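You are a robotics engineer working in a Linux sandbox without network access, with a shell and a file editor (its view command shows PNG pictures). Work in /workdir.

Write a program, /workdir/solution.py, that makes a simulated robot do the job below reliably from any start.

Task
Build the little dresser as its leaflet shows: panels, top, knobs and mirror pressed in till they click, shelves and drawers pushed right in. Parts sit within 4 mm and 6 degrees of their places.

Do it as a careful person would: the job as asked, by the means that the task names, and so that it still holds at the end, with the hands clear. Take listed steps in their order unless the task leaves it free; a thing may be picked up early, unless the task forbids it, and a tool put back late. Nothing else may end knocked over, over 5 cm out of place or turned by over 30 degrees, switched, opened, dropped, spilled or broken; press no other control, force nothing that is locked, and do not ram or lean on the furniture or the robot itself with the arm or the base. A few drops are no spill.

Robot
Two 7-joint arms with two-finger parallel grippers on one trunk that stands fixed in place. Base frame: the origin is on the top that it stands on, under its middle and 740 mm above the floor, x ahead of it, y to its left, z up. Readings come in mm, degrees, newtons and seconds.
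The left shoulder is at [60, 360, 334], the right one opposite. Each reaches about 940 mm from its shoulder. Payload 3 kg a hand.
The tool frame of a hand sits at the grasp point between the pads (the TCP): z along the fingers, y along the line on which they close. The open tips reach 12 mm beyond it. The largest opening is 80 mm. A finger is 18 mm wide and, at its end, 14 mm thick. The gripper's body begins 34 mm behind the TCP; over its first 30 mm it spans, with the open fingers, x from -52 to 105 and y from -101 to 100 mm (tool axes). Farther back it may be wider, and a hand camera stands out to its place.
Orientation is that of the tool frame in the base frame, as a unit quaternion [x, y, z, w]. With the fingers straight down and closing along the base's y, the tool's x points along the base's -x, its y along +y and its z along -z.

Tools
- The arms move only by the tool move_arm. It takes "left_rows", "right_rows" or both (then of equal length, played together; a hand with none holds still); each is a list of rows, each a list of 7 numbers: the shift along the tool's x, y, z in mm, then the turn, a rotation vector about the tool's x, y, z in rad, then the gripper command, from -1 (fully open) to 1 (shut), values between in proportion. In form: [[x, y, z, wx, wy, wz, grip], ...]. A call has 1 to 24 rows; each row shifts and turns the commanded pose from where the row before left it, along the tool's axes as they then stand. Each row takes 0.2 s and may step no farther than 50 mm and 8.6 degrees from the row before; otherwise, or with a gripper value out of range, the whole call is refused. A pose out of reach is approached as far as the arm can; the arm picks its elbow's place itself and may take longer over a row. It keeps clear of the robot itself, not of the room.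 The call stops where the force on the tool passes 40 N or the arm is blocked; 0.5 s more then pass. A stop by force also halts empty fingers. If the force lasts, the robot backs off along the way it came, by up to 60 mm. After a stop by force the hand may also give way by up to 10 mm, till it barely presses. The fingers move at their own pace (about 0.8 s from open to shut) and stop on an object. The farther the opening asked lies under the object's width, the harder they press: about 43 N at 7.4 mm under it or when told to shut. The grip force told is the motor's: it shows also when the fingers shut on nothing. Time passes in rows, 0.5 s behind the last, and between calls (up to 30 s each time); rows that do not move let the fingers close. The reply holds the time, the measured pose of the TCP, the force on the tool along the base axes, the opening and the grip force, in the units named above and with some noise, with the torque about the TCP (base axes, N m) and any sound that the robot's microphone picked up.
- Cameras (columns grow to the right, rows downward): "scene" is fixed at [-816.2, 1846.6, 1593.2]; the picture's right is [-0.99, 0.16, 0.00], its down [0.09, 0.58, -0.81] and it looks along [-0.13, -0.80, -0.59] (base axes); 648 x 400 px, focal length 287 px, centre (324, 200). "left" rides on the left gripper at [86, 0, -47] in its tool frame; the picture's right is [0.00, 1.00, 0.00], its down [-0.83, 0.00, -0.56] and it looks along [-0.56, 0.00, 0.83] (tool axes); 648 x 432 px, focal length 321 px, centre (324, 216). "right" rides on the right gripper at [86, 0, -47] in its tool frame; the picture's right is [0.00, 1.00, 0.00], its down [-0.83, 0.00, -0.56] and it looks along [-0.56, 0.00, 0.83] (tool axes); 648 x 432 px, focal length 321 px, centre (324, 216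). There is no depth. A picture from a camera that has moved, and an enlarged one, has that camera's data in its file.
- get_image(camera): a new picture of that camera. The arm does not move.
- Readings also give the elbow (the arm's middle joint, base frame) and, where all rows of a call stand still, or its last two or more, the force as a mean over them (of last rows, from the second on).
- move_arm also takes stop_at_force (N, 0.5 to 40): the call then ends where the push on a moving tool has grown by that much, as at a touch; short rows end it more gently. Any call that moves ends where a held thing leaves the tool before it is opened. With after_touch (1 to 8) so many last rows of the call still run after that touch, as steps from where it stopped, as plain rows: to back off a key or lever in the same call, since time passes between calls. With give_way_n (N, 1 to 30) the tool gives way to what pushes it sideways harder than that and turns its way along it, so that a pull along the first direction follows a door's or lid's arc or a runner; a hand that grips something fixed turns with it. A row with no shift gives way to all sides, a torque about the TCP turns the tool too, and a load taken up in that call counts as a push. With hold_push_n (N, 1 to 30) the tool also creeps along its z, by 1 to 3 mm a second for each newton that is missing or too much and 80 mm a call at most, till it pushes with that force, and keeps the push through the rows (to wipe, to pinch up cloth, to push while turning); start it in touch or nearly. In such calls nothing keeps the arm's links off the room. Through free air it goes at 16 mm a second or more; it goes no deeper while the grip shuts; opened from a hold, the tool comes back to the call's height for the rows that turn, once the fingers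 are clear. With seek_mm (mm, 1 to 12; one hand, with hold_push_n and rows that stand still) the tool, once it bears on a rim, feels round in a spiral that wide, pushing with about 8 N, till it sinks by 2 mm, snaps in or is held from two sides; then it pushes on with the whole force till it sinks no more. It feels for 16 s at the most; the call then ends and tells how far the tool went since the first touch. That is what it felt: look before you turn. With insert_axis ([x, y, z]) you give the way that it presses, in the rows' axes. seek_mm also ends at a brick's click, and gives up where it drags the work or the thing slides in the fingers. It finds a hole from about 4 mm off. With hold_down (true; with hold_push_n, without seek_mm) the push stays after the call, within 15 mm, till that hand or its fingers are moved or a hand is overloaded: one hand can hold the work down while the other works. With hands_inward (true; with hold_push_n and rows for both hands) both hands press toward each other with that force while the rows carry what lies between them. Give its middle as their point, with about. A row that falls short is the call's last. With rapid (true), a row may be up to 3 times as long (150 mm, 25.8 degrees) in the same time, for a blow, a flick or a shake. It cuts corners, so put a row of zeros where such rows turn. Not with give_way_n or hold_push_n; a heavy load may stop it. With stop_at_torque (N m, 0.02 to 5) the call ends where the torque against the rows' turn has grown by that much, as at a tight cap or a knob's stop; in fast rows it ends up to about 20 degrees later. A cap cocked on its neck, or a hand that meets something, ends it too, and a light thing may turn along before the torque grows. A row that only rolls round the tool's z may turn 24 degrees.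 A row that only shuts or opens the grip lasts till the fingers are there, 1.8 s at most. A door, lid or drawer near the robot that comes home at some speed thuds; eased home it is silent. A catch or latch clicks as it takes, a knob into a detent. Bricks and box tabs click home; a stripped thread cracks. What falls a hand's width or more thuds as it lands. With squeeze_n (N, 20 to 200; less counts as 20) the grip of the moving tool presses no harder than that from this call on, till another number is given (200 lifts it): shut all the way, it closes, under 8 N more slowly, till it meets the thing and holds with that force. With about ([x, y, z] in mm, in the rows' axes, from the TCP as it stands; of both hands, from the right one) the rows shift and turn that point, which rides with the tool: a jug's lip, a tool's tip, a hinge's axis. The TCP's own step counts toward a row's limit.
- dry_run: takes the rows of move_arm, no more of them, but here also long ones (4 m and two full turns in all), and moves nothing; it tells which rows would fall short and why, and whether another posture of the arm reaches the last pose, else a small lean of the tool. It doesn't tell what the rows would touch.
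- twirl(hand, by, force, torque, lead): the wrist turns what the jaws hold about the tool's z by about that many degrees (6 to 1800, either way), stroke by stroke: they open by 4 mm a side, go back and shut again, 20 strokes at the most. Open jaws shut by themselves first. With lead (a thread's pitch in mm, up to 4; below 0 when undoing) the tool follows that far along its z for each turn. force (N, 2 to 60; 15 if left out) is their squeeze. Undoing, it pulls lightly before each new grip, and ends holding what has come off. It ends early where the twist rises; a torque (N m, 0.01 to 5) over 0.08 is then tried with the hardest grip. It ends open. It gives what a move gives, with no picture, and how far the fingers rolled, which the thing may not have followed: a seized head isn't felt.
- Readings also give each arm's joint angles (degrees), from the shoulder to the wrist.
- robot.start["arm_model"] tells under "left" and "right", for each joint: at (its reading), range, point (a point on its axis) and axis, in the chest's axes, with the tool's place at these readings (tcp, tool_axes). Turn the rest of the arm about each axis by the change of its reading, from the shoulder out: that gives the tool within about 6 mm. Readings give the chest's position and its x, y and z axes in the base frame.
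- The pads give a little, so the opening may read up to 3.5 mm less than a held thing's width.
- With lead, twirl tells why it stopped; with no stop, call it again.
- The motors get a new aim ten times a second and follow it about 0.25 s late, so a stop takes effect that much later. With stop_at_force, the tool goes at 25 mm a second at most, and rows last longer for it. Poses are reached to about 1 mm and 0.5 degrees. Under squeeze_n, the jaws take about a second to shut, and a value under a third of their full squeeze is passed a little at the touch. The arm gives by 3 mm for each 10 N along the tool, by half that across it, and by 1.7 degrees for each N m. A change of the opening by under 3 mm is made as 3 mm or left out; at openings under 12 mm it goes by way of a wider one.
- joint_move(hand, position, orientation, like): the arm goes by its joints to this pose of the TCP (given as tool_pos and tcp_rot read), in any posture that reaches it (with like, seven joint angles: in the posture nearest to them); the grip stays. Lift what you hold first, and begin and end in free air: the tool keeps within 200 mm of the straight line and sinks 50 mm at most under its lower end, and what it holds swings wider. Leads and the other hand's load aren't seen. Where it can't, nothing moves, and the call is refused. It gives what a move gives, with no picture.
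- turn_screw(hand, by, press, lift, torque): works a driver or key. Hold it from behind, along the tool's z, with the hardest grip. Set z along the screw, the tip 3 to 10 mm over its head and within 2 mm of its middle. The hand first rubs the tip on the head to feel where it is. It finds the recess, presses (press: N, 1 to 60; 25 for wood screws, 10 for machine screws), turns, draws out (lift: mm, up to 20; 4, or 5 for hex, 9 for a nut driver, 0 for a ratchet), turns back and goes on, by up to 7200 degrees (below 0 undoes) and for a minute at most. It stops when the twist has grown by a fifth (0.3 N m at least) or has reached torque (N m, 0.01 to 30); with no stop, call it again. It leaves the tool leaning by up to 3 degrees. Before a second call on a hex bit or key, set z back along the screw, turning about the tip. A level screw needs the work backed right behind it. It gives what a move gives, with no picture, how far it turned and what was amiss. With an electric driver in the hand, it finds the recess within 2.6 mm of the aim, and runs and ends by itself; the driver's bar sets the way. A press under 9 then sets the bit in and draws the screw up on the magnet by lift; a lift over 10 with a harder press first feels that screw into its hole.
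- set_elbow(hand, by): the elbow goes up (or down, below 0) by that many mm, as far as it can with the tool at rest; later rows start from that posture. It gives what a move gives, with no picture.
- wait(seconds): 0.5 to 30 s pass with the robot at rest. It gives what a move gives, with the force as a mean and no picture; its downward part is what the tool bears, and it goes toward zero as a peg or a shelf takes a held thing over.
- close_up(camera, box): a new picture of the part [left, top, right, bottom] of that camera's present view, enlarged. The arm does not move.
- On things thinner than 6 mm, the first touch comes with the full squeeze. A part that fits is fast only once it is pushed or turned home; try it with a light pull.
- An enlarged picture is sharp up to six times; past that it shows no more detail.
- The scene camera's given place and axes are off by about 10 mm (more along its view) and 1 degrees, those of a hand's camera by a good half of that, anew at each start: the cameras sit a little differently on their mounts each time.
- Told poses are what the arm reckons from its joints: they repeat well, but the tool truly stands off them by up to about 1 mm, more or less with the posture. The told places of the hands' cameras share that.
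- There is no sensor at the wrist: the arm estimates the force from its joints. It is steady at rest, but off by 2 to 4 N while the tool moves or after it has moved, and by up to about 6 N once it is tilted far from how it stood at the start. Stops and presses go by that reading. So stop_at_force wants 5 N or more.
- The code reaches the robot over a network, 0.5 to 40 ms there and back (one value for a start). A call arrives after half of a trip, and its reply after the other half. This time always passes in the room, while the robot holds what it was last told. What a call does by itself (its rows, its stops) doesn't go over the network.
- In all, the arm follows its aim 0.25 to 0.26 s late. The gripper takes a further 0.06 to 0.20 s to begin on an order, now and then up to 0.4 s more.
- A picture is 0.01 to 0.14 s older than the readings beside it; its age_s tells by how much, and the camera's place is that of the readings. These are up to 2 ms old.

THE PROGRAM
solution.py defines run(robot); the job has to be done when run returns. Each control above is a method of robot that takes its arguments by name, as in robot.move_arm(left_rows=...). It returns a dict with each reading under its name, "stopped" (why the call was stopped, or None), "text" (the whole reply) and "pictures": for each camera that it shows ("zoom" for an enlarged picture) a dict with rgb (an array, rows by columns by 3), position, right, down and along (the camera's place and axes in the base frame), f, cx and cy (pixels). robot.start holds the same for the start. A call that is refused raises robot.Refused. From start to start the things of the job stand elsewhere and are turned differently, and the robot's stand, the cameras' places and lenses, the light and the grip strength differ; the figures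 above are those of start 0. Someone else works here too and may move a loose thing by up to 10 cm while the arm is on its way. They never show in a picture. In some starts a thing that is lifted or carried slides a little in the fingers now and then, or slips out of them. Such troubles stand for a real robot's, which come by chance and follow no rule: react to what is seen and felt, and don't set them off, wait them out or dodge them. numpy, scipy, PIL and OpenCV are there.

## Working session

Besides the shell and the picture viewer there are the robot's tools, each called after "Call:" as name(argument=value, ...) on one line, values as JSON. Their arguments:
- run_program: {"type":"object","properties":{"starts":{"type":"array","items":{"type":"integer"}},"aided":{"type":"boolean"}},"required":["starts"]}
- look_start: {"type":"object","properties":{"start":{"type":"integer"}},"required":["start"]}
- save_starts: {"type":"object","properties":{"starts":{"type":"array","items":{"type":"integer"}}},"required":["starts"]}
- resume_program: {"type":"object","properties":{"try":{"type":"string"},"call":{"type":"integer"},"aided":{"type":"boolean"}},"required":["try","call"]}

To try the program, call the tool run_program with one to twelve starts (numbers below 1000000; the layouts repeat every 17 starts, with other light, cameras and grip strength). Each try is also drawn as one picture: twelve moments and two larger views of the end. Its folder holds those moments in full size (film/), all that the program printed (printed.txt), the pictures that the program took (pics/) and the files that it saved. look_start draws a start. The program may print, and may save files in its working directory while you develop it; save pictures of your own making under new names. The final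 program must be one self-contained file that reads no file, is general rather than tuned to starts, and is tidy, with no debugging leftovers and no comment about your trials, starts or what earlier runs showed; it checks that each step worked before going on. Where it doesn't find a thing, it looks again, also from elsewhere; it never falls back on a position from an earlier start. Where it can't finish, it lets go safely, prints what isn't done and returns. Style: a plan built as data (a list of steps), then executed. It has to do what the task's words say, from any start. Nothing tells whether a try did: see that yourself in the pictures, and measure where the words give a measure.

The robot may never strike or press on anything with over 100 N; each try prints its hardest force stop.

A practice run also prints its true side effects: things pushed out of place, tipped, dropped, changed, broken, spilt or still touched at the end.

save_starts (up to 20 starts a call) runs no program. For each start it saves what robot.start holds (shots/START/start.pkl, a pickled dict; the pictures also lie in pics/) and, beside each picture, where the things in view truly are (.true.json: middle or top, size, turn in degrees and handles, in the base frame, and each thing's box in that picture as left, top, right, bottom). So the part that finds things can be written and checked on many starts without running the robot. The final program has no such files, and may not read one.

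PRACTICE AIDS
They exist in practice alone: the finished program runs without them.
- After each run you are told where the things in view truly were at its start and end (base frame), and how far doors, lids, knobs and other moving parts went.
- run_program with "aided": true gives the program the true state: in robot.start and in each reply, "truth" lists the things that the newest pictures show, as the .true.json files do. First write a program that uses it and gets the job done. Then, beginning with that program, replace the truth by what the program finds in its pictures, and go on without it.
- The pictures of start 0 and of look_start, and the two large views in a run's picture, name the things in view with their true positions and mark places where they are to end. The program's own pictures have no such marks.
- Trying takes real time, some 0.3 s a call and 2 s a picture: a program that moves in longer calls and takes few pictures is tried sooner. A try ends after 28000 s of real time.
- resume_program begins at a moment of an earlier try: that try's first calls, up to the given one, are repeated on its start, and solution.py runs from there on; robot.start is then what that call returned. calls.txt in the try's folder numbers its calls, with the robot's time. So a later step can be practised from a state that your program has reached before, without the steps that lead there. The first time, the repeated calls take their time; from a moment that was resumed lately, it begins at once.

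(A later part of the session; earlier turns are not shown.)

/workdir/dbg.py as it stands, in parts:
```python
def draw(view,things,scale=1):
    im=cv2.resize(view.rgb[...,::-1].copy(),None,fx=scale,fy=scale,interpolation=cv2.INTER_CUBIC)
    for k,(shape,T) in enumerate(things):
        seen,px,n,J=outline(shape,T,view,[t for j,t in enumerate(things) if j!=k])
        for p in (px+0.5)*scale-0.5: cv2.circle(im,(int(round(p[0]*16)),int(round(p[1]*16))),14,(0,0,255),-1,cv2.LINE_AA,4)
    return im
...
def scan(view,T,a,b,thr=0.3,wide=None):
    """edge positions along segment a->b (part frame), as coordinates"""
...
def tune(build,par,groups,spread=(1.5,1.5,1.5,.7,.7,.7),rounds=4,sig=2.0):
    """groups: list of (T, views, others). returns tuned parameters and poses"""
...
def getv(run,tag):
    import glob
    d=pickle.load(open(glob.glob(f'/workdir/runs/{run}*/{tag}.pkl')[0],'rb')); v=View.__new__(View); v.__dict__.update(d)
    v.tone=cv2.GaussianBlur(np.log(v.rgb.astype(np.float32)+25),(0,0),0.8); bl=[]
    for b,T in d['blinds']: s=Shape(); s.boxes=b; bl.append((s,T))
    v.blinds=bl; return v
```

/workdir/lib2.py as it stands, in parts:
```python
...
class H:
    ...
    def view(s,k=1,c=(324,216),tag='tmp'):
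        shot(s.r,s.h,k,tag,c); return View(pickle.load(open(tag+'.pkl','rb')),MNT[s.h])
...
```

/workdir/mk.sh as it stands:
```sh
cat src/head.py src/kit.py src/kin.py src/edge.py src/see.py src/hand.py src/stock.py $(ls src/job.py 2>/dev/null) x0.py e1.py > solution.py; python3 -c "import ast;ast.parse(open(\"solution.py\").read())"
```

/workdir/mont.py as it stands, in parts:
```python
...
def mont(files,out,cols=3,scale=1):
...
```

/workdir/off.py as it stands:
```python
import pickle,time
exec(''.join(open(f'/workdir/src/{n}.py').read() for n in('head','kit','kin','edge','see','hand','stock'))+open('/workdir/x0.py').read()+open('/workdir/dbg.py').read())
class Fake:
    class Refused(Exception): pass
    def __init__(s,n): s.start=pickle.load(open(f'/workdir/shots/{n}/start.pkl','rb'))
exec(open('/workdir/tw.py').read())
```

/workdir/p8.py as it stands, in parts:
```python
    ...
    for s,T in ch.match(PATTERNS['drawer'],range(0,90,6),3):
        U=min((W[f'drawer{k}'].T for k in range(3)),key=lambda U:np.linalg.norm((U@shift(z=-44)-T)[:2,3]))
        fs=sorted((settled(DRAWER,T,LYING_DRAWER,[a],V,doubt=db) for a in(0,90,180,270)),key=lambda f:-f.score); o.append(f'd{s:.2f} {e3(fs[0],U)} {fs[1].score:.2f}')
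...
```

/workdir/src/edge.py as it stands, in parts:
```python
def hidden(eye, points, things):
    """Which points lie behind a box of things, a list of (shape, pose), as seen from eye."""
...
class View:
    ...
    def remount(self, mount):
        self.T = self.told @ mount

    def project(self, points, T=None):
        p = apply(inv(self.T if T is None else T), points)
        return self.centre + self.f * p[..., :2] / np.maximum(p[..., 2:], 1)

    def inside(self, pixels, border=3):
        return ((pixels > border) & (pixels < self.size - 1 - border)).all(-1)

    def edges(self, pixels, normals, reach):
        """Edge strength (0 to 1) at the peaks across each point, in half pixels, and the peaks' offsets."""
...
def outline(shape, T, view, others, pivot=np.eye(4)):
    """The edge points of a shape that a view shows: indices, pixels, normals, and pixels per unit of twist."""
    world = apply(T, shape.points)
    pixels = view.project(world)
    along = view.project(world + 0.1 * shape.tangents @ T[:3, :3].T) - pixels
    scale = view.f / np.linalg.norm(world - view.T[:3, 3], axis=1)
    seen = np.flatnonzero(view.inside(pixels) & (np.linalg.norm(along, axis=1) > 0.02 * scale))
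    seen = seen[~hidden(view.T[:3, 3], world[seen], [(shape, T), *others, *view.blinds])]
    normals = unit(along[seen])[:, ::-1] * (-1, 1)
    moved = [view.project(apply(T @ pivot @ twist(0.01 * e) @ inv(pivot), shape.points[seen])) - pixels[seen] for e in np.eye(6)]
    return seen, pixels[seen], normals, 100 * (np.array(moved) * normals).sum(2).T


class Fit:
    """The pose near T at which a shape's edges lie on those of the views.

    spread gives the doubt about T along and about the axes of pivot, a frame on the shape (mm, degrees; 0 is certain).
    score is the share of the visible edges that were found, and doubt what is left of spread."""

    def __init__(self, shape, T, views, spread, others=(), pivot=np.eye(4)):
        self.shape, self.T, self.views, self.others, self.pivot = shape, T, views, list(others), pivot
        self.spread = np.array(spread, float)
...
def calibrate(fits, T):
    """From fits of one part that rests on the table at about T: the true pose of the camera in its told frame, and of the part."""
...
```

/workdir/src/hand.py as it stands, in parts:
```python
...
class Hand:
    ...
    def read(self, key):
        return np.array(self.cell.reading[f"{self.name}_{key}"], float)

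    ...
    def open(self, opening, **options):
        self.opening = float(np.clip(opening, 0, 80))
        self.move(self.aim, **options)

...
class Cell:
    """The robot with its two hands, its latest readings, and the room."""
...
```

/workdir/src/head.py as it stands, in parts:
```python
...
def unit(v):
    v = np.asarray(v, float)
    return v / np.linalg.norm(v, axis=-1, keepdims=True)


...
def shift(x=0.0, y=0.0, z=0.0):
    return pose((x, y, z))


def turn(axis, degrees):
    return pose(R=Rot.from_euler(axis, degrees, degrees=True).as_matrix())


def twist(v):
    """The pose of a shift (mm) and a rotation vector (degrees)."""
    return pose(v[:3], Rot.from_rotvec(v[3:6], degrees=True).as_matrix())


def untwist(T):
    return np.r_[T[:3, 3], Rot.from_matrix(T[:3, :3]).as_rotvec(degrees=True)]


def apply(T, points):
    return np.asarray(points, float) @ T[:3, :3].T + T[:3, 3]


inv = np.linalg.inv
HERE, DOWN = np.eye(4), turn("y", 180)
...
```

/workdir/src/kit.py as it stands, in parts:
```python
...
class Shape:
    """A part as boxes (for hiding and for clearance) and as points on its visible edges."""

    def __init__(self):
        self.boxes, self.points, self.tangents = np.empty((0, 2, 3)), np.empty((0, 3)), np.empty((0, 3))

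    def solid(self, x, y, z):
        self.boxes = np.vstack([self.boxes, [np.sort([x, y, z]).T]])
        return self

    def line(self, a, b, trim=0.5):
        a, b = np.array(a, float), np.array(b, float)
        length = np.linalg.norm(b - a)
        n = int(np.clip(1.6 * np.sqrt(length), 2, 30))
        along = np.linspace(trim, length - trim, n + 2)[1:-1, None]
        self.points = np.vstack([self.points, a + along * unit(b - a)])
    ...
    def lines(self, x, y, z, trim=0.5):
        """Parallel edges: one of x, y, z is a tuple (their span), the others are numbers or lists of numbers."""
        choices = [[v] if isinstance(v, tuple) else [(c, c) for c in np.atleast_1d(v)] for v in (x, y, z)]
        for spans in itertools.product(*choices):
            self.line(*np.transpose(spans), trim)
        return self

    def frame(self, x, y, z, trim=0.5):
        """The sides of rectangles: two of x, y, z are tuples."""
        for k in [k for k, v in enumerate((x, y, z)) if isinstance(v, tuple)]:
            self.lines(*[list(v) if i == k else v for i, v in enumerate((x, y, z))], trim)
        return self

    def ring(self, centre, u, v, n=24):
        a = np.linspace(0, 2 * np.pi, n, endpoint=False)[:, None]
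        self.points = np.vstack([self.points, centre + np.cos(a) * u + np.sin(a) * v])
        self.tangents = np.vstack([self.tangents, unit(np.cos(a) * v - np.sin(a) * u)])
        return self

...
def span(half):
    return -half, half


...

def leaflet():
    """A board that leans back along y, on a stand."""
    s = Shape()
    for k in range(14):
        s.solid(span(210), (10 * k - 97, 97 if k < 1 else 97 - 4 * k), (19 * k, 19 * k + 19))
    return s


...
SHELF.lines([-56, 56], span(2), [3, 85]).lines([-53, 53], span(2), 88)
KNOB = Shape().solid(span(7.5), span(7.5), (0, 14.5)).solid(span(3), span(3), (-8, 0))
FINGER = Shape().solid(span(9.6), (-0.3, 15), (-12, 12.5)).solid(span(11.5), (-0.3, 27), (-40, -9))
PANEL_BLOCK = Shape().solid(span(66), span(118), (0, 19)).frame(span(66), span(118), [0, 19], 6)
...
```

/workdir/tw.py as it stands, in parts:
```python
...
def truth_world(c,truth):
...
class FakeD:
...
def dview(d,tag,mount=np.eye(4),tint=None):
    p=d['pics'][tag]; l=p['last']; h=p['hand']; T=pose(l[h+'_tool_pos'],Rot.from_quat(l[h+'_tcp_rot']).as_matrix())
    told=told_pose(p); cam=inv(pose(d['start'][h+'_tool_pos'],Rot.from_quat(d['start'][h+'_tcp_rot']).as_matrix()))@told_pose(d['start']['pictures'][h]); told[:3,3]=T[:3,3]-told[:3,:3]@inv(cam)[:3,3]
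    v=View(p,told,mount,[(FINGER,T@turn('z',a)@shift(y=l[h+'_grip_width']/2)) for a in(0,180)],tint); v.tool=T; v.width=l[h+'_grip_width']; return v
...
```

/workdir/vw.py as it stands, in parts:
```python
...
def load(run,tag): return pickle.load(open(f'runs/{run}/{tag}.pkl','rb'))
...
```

View /workdir/pics/m1.png

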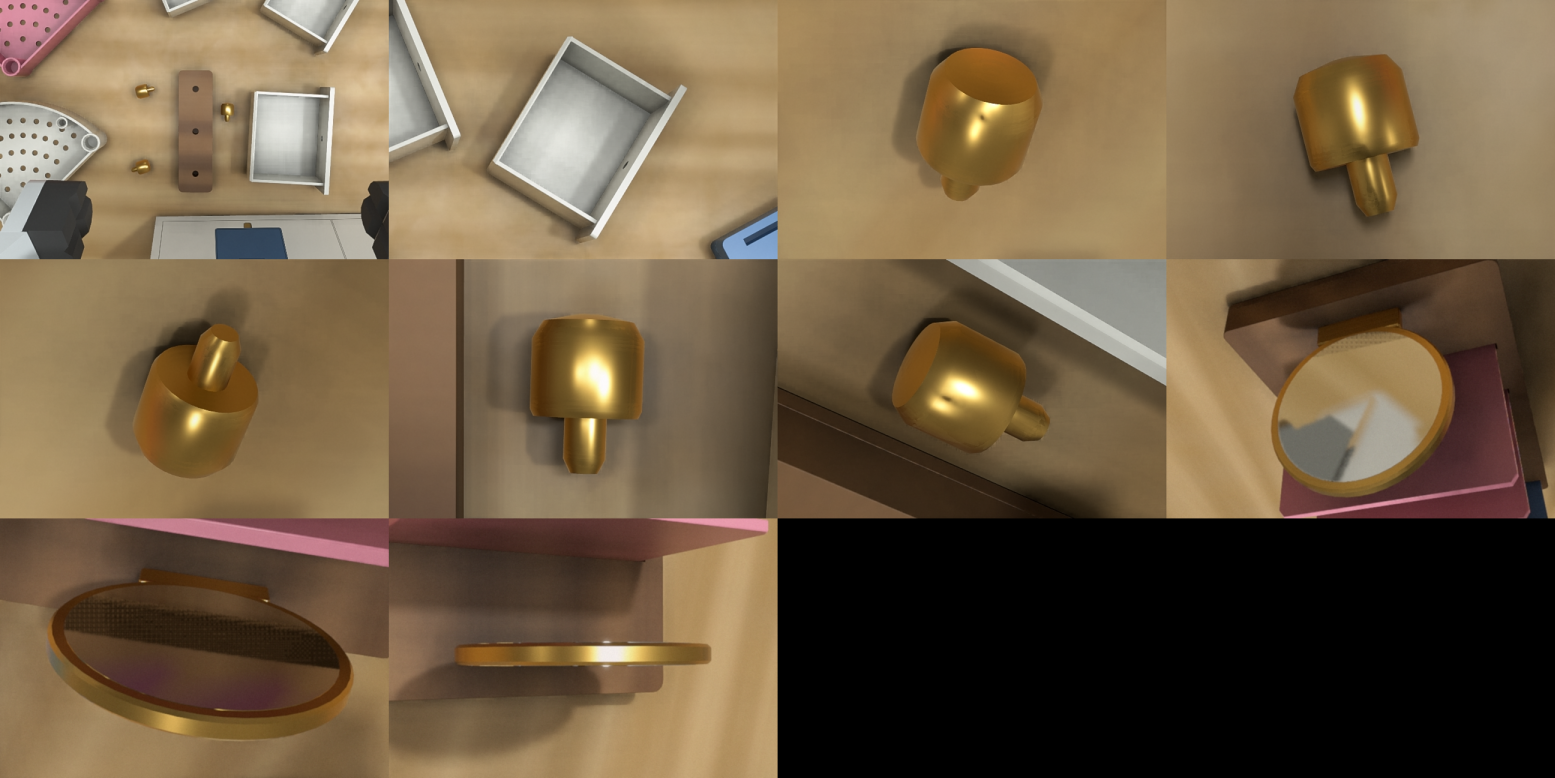

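```bash
cd /workdir && python3 - <<'E'
s=open('src/edge.py').read()
a=s.index('    world = apply(T, shape.points)'); b=s.index('class Fit')
s=s[:a]+'''    eye = view.T[:3, 3]
    facing = turn("z", np.degrees(np.arctan2(*apply(inv(T), eye)[1::-1]))) if shape.round else HERE
    points = apply(facing, shape.points)
    world = apply(T, points)
    pixels = view.project(world)
    along = view.project(world + 0.1 * shape.tangents @ (T @ facing)[:3, :3].T) - pixels
    seen = np.flatnonzero(view.inside(pixels) & (np.linalg.norm(along, axis=1) > 0.02 * view.f / np.linalg.norm(world - eye, axis=1)))
    seen = seen[~hidden(eye, world[seen], [(shape, T @ facing), *others, *view.blinds])]
    normals = unit(along[seen])[:, ::-1] * (-1, 1)
    moved = [view.project(apply(T @ pivot @ twist(0.01 * e) @ inv(pivot), points[seen])) - pixels[seen] for e in np.eye(6)]
    return seen, pixels[seen], normals, 100 * (np.array(moved) * normals).sum(2).T


'''+s[b:]
open('src/edge.py','w').write(s)
s=open('src/kit.py').read()
s=s.replace('''    """A part as boxes (for hiding and for clearance) and as points on its visible edges."""

    def __init__(self):
''','''    """A part as boxes (for hiding and for clearance) and as points on its visible edges.

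    A round part is turned about its z; its edges are those seen from the side of its x."""

    def __init__(self, round=False):
        self.round = round
''')
s=s.replace('''def leaflet():''','''def knob():
    s = Shape(round=True).solid(span(2.6), span(2.6), (-7.9, 0)).solid(span(5.5), span(5.5), (0, 14))
    s.solid(span(7.4), span(3), (0, 12)).solid(span(3), span(7.4), (0, 12))
    for radius, z, n in ((8, 0, 24), (6.3, 14, 20), (2.2, -8, 8)):
        s.ring((0, 0, z), (radius, 0, 0), (0, radius, 0), n)
    for _ in range(3):
        s.lines(0, [-8, 8], (0, 12), 0).lines(0, [-3.05, 3.05], (-6, 0), 0)
    return s


def leaflet():''')
s=s.replace("KNOB = Shape().solid(span(7.5), span(7.5), (0, 14.5)).solid(span(3), span(3), (-8, 0))\n","KNOB = knob()\n")
open('src/kit.py','w').write(s)
E
cat > t3.py <<'E'
exec(open('off.py').read()); from mont import mont
th=pickle.load(open('runs/024_start8/things.pkl','rb')); ims=[]
LY=shift(z=8)@turn('x',90)@shift(z=-3)
for k,(x,y,a) in enumerate([(475,-296,109),(382,-291,-75),(408,-192,178)]):
    V=[getv('024',f'K{k}{j}') for j in (0,1) if (k,j)!=(0,0)]
    fs=[Fit(KNOB,shift(x,y)@turn('z',a+b)@LY,V,(2,.5,2,1,5,0)) for b in(0,90,180,270)]; f=max(fs,key=lambda f:f.score)
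    print([round(f.score,2) for f in fs],f.T[:3,3],f.T[:3,2]); v=V[0]
    if k>0:
        print('axis',scan(v,f.T,(0,0,17),(0,0,-11),1.5),'off',scan(v,f.T,(5.5,0,17),(5.5,0,-3),1.5)); print('head',scan(v,f.T,(-11,0,5),(11,0,5),1.5),'peg',scan(v,f.T,(-6,0,-4),(6,0,-4),1.5))
    ims.append(draw(V[-1],[(KNOB,f.T)]))
def mir(r=40,zc=47,t=3,ri=36.5,cw=20,ch=8,ct=3):
    s = Shape().solid(span(15), span(2.5), (-12, 0)).solid(span(cw), span(ct), (0, ch))
    s.solid(span(38), span(3), (35, 59)).solid(span(28), span(3), (19, 75)).solid(span(12), span(3), (9, 85))
    for y in (-t, t): s.ring((0, y, zc), (r, 0, 0), (0, 0, r), 60); s.ring((0, y, zc), (ri, 0, 0), (0, 0, ri), 40)
    return s.lines((-cw,cw),[-ct,ct],0).lines([-cw,cw],[-ct,ct],(0,ch))
T=[T for n,T in th if n=='mirror'][0]; V=[getv('024',f'M{j}') for j in range(3)]
f=Fit(mir(),T,V,(2,2,1,1,1,1)); S,Ts=tune(mir,dict(r=40,zc=47,t=3,ri=36.5,cw=20,ch=8,ct=3),[(f.T,V,[])],(1.5,1.5,.01,.7,.7,.7)); print(untwist(inv(T)@Ts[0])); ims+=[draw(v,[(S,Ts[0])]) for v in V[:2]]
def dr(fw=61,fh=37,ft=5,wo=51.4,wi=48.5,h=33,ri=85.5,ro=87.5,fl=3,hz=18.5,hr=3.35,wb=51.4):
    s = Shape().solid(span(fw), (0, fh), (-ft, 0)).solid(span(wo), (0, fl), (-ro, -ft)).solid(span(wo), (0, h), (-ro, -ri))
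    s.solid((wi, wo), (0, h), (-ro, -ft)).solid((-wo, -wi), (0, h), (-ro, -ft))
    s.frame(span(fw), (0, fh), 0, 2).lines(span(fw), fh, -ft, 2).lines([-fw, fw], (0, fh), -ft, 2).lines([-fw,fw],fh,(-ft,0))
    s.lines([-wo, -wi, wi, wo], h, (-ri, -ft)).lines(span(wi), h, [-ri, -ro]).lines([-wb, wb], 0, (-ri, -ft)).lines([-wi,wi],fl,(-ri,-ft)).lines(span(wi),fl,[-ri,-ft])
    return s.ring((0, hz, 0), (hr, 0, 0), (0, hr, 0), 16).ring((0, hz, -ft), (hr, 0, 0), (0, hr, 0), 16)
G=[]
for n,s in((3,'l'),(4,'r'),(6,'l'),(7,'l'),(11,'r')):
    r=FakeD(n); c=Cell(r); W=truth_world(c,r.d['truth']); tg=r.d[{'l':'left','r':'right'}[s]+'_target']
    T=min((W[f'drawer{k}'].T for k in range(3)),key=lambda T:np.linalg.norm((T@shift(z=-44))[:2,3]-tg['centre'][:2])); V=[dview(r.d,f'{s}C{k}') for k in range(5)]
    for db in(10,1.5,.6):
        fits=[Fit(dr(),T,[v],np.repeat([db,.2*db],3)) for v in V]; M,T2=calibrate(fits,T); [v.remount(M) for v in V]
    print(n,untwist(inv(T)@T2),np.round([f.score for f in fits],2)); G.append((T2,V,[]))
import inspect; par={k:v.default for k,v in inspect.signature(dr).parameters.items()}
S,Ts=tune(dr,par,G,(1,.01,1,.01,.5,.01),5); ims+=[draw(G[0][1][j],[(S,Ts[0])]) for j in(0,2,3)]
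mont(ims,'pics/m1.png',4,0.6)
E
python3 t3.py
```

```text
[np.float64(0.12), np.float64(0.59), np.float64(0.13), np.float64(0.29)] [ 475.99 -299.44    8.15] [-0.32  0.95  0.02]
[np.float64(0.19), np.float64(0.55), np.float64(0.21), np.float64(0.25)] [ 381.83 -287.91    7.42] [ 0.25 -0.97  0.01]
axis [(14.35, 0.2), (-0.48, 0.48)] off [(13.44, 0.29), (-0.54, 0.31)]
head [(-7.99, 0.23), (8.09, 0.34), (8.59, 0.16)] peg [(-2.99, 0.17), (-1.73, 0.18), (-1.38, 0.28), (-0.38, 0.16), (0.13, 0.21), (3.04, 0.31)]
[np.float64(0.18), np.float64(0.63), np.float64(0.19), np.float64(0.24)] [ 411.95 -192.05    8.14] [-1.    0.03  0.  ]
axis [(14.4, 0.36), (0.27, 0.68), (-7.69, 0.31)] off [(14.14, 0.59), (0.36, 0.2)]
head [(-7.99, 0.17), (7.94, 0.17)] peg [(-2.99, 0.26), (-1.53, 0.21), (2.79, 0.25), (2.94, 0.29)]
r=39.48±0.04 zc=47.29±0.05 t=3.04±0.02 ri=36.08±0.05 cw=19.63±0.06 ch=8.00±2.00 ct=2.94±0.07 score 0.6
[ 0.26 -0.02  0.53  0.44 -0.31  0.28]
3 [ 0.04 -0.02  0.37  0.03 -0.2   0.03] [0.76 0.79 0.76 0.82 0.81]
4 [ 0.41  0.01  0.11  0.03  0.11 -0.02] [0.68 0.73 0.83 0.82 0.79]
6 [-0.12 -0.    0.01  0.01  0.11  0.02] [0.79 0.84 0.83 0.86 0.82]
7 [-1.23  0.   -0.11  0.02 -0.36  0.01] [0.74 0.76 0.77 0.73 0.78]
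11 [-0.1  -0.    0.3   0.02 -0.32 -0.07] [0.76 0.75 0.71 0.74 0.75]
fw=60.87±0.02 fh=36.98±0.05 ft=5.17±0.03 wo=51.55±0.02 wi=48.53±0.02 h=32.85±0.04 ri=85.51±0.03 ro=89.35±0.03 fl=3.01±0.07 hz=18.76±0.09 hr=3.08±0.05 wb=51.36±2.00 score 0.86
```

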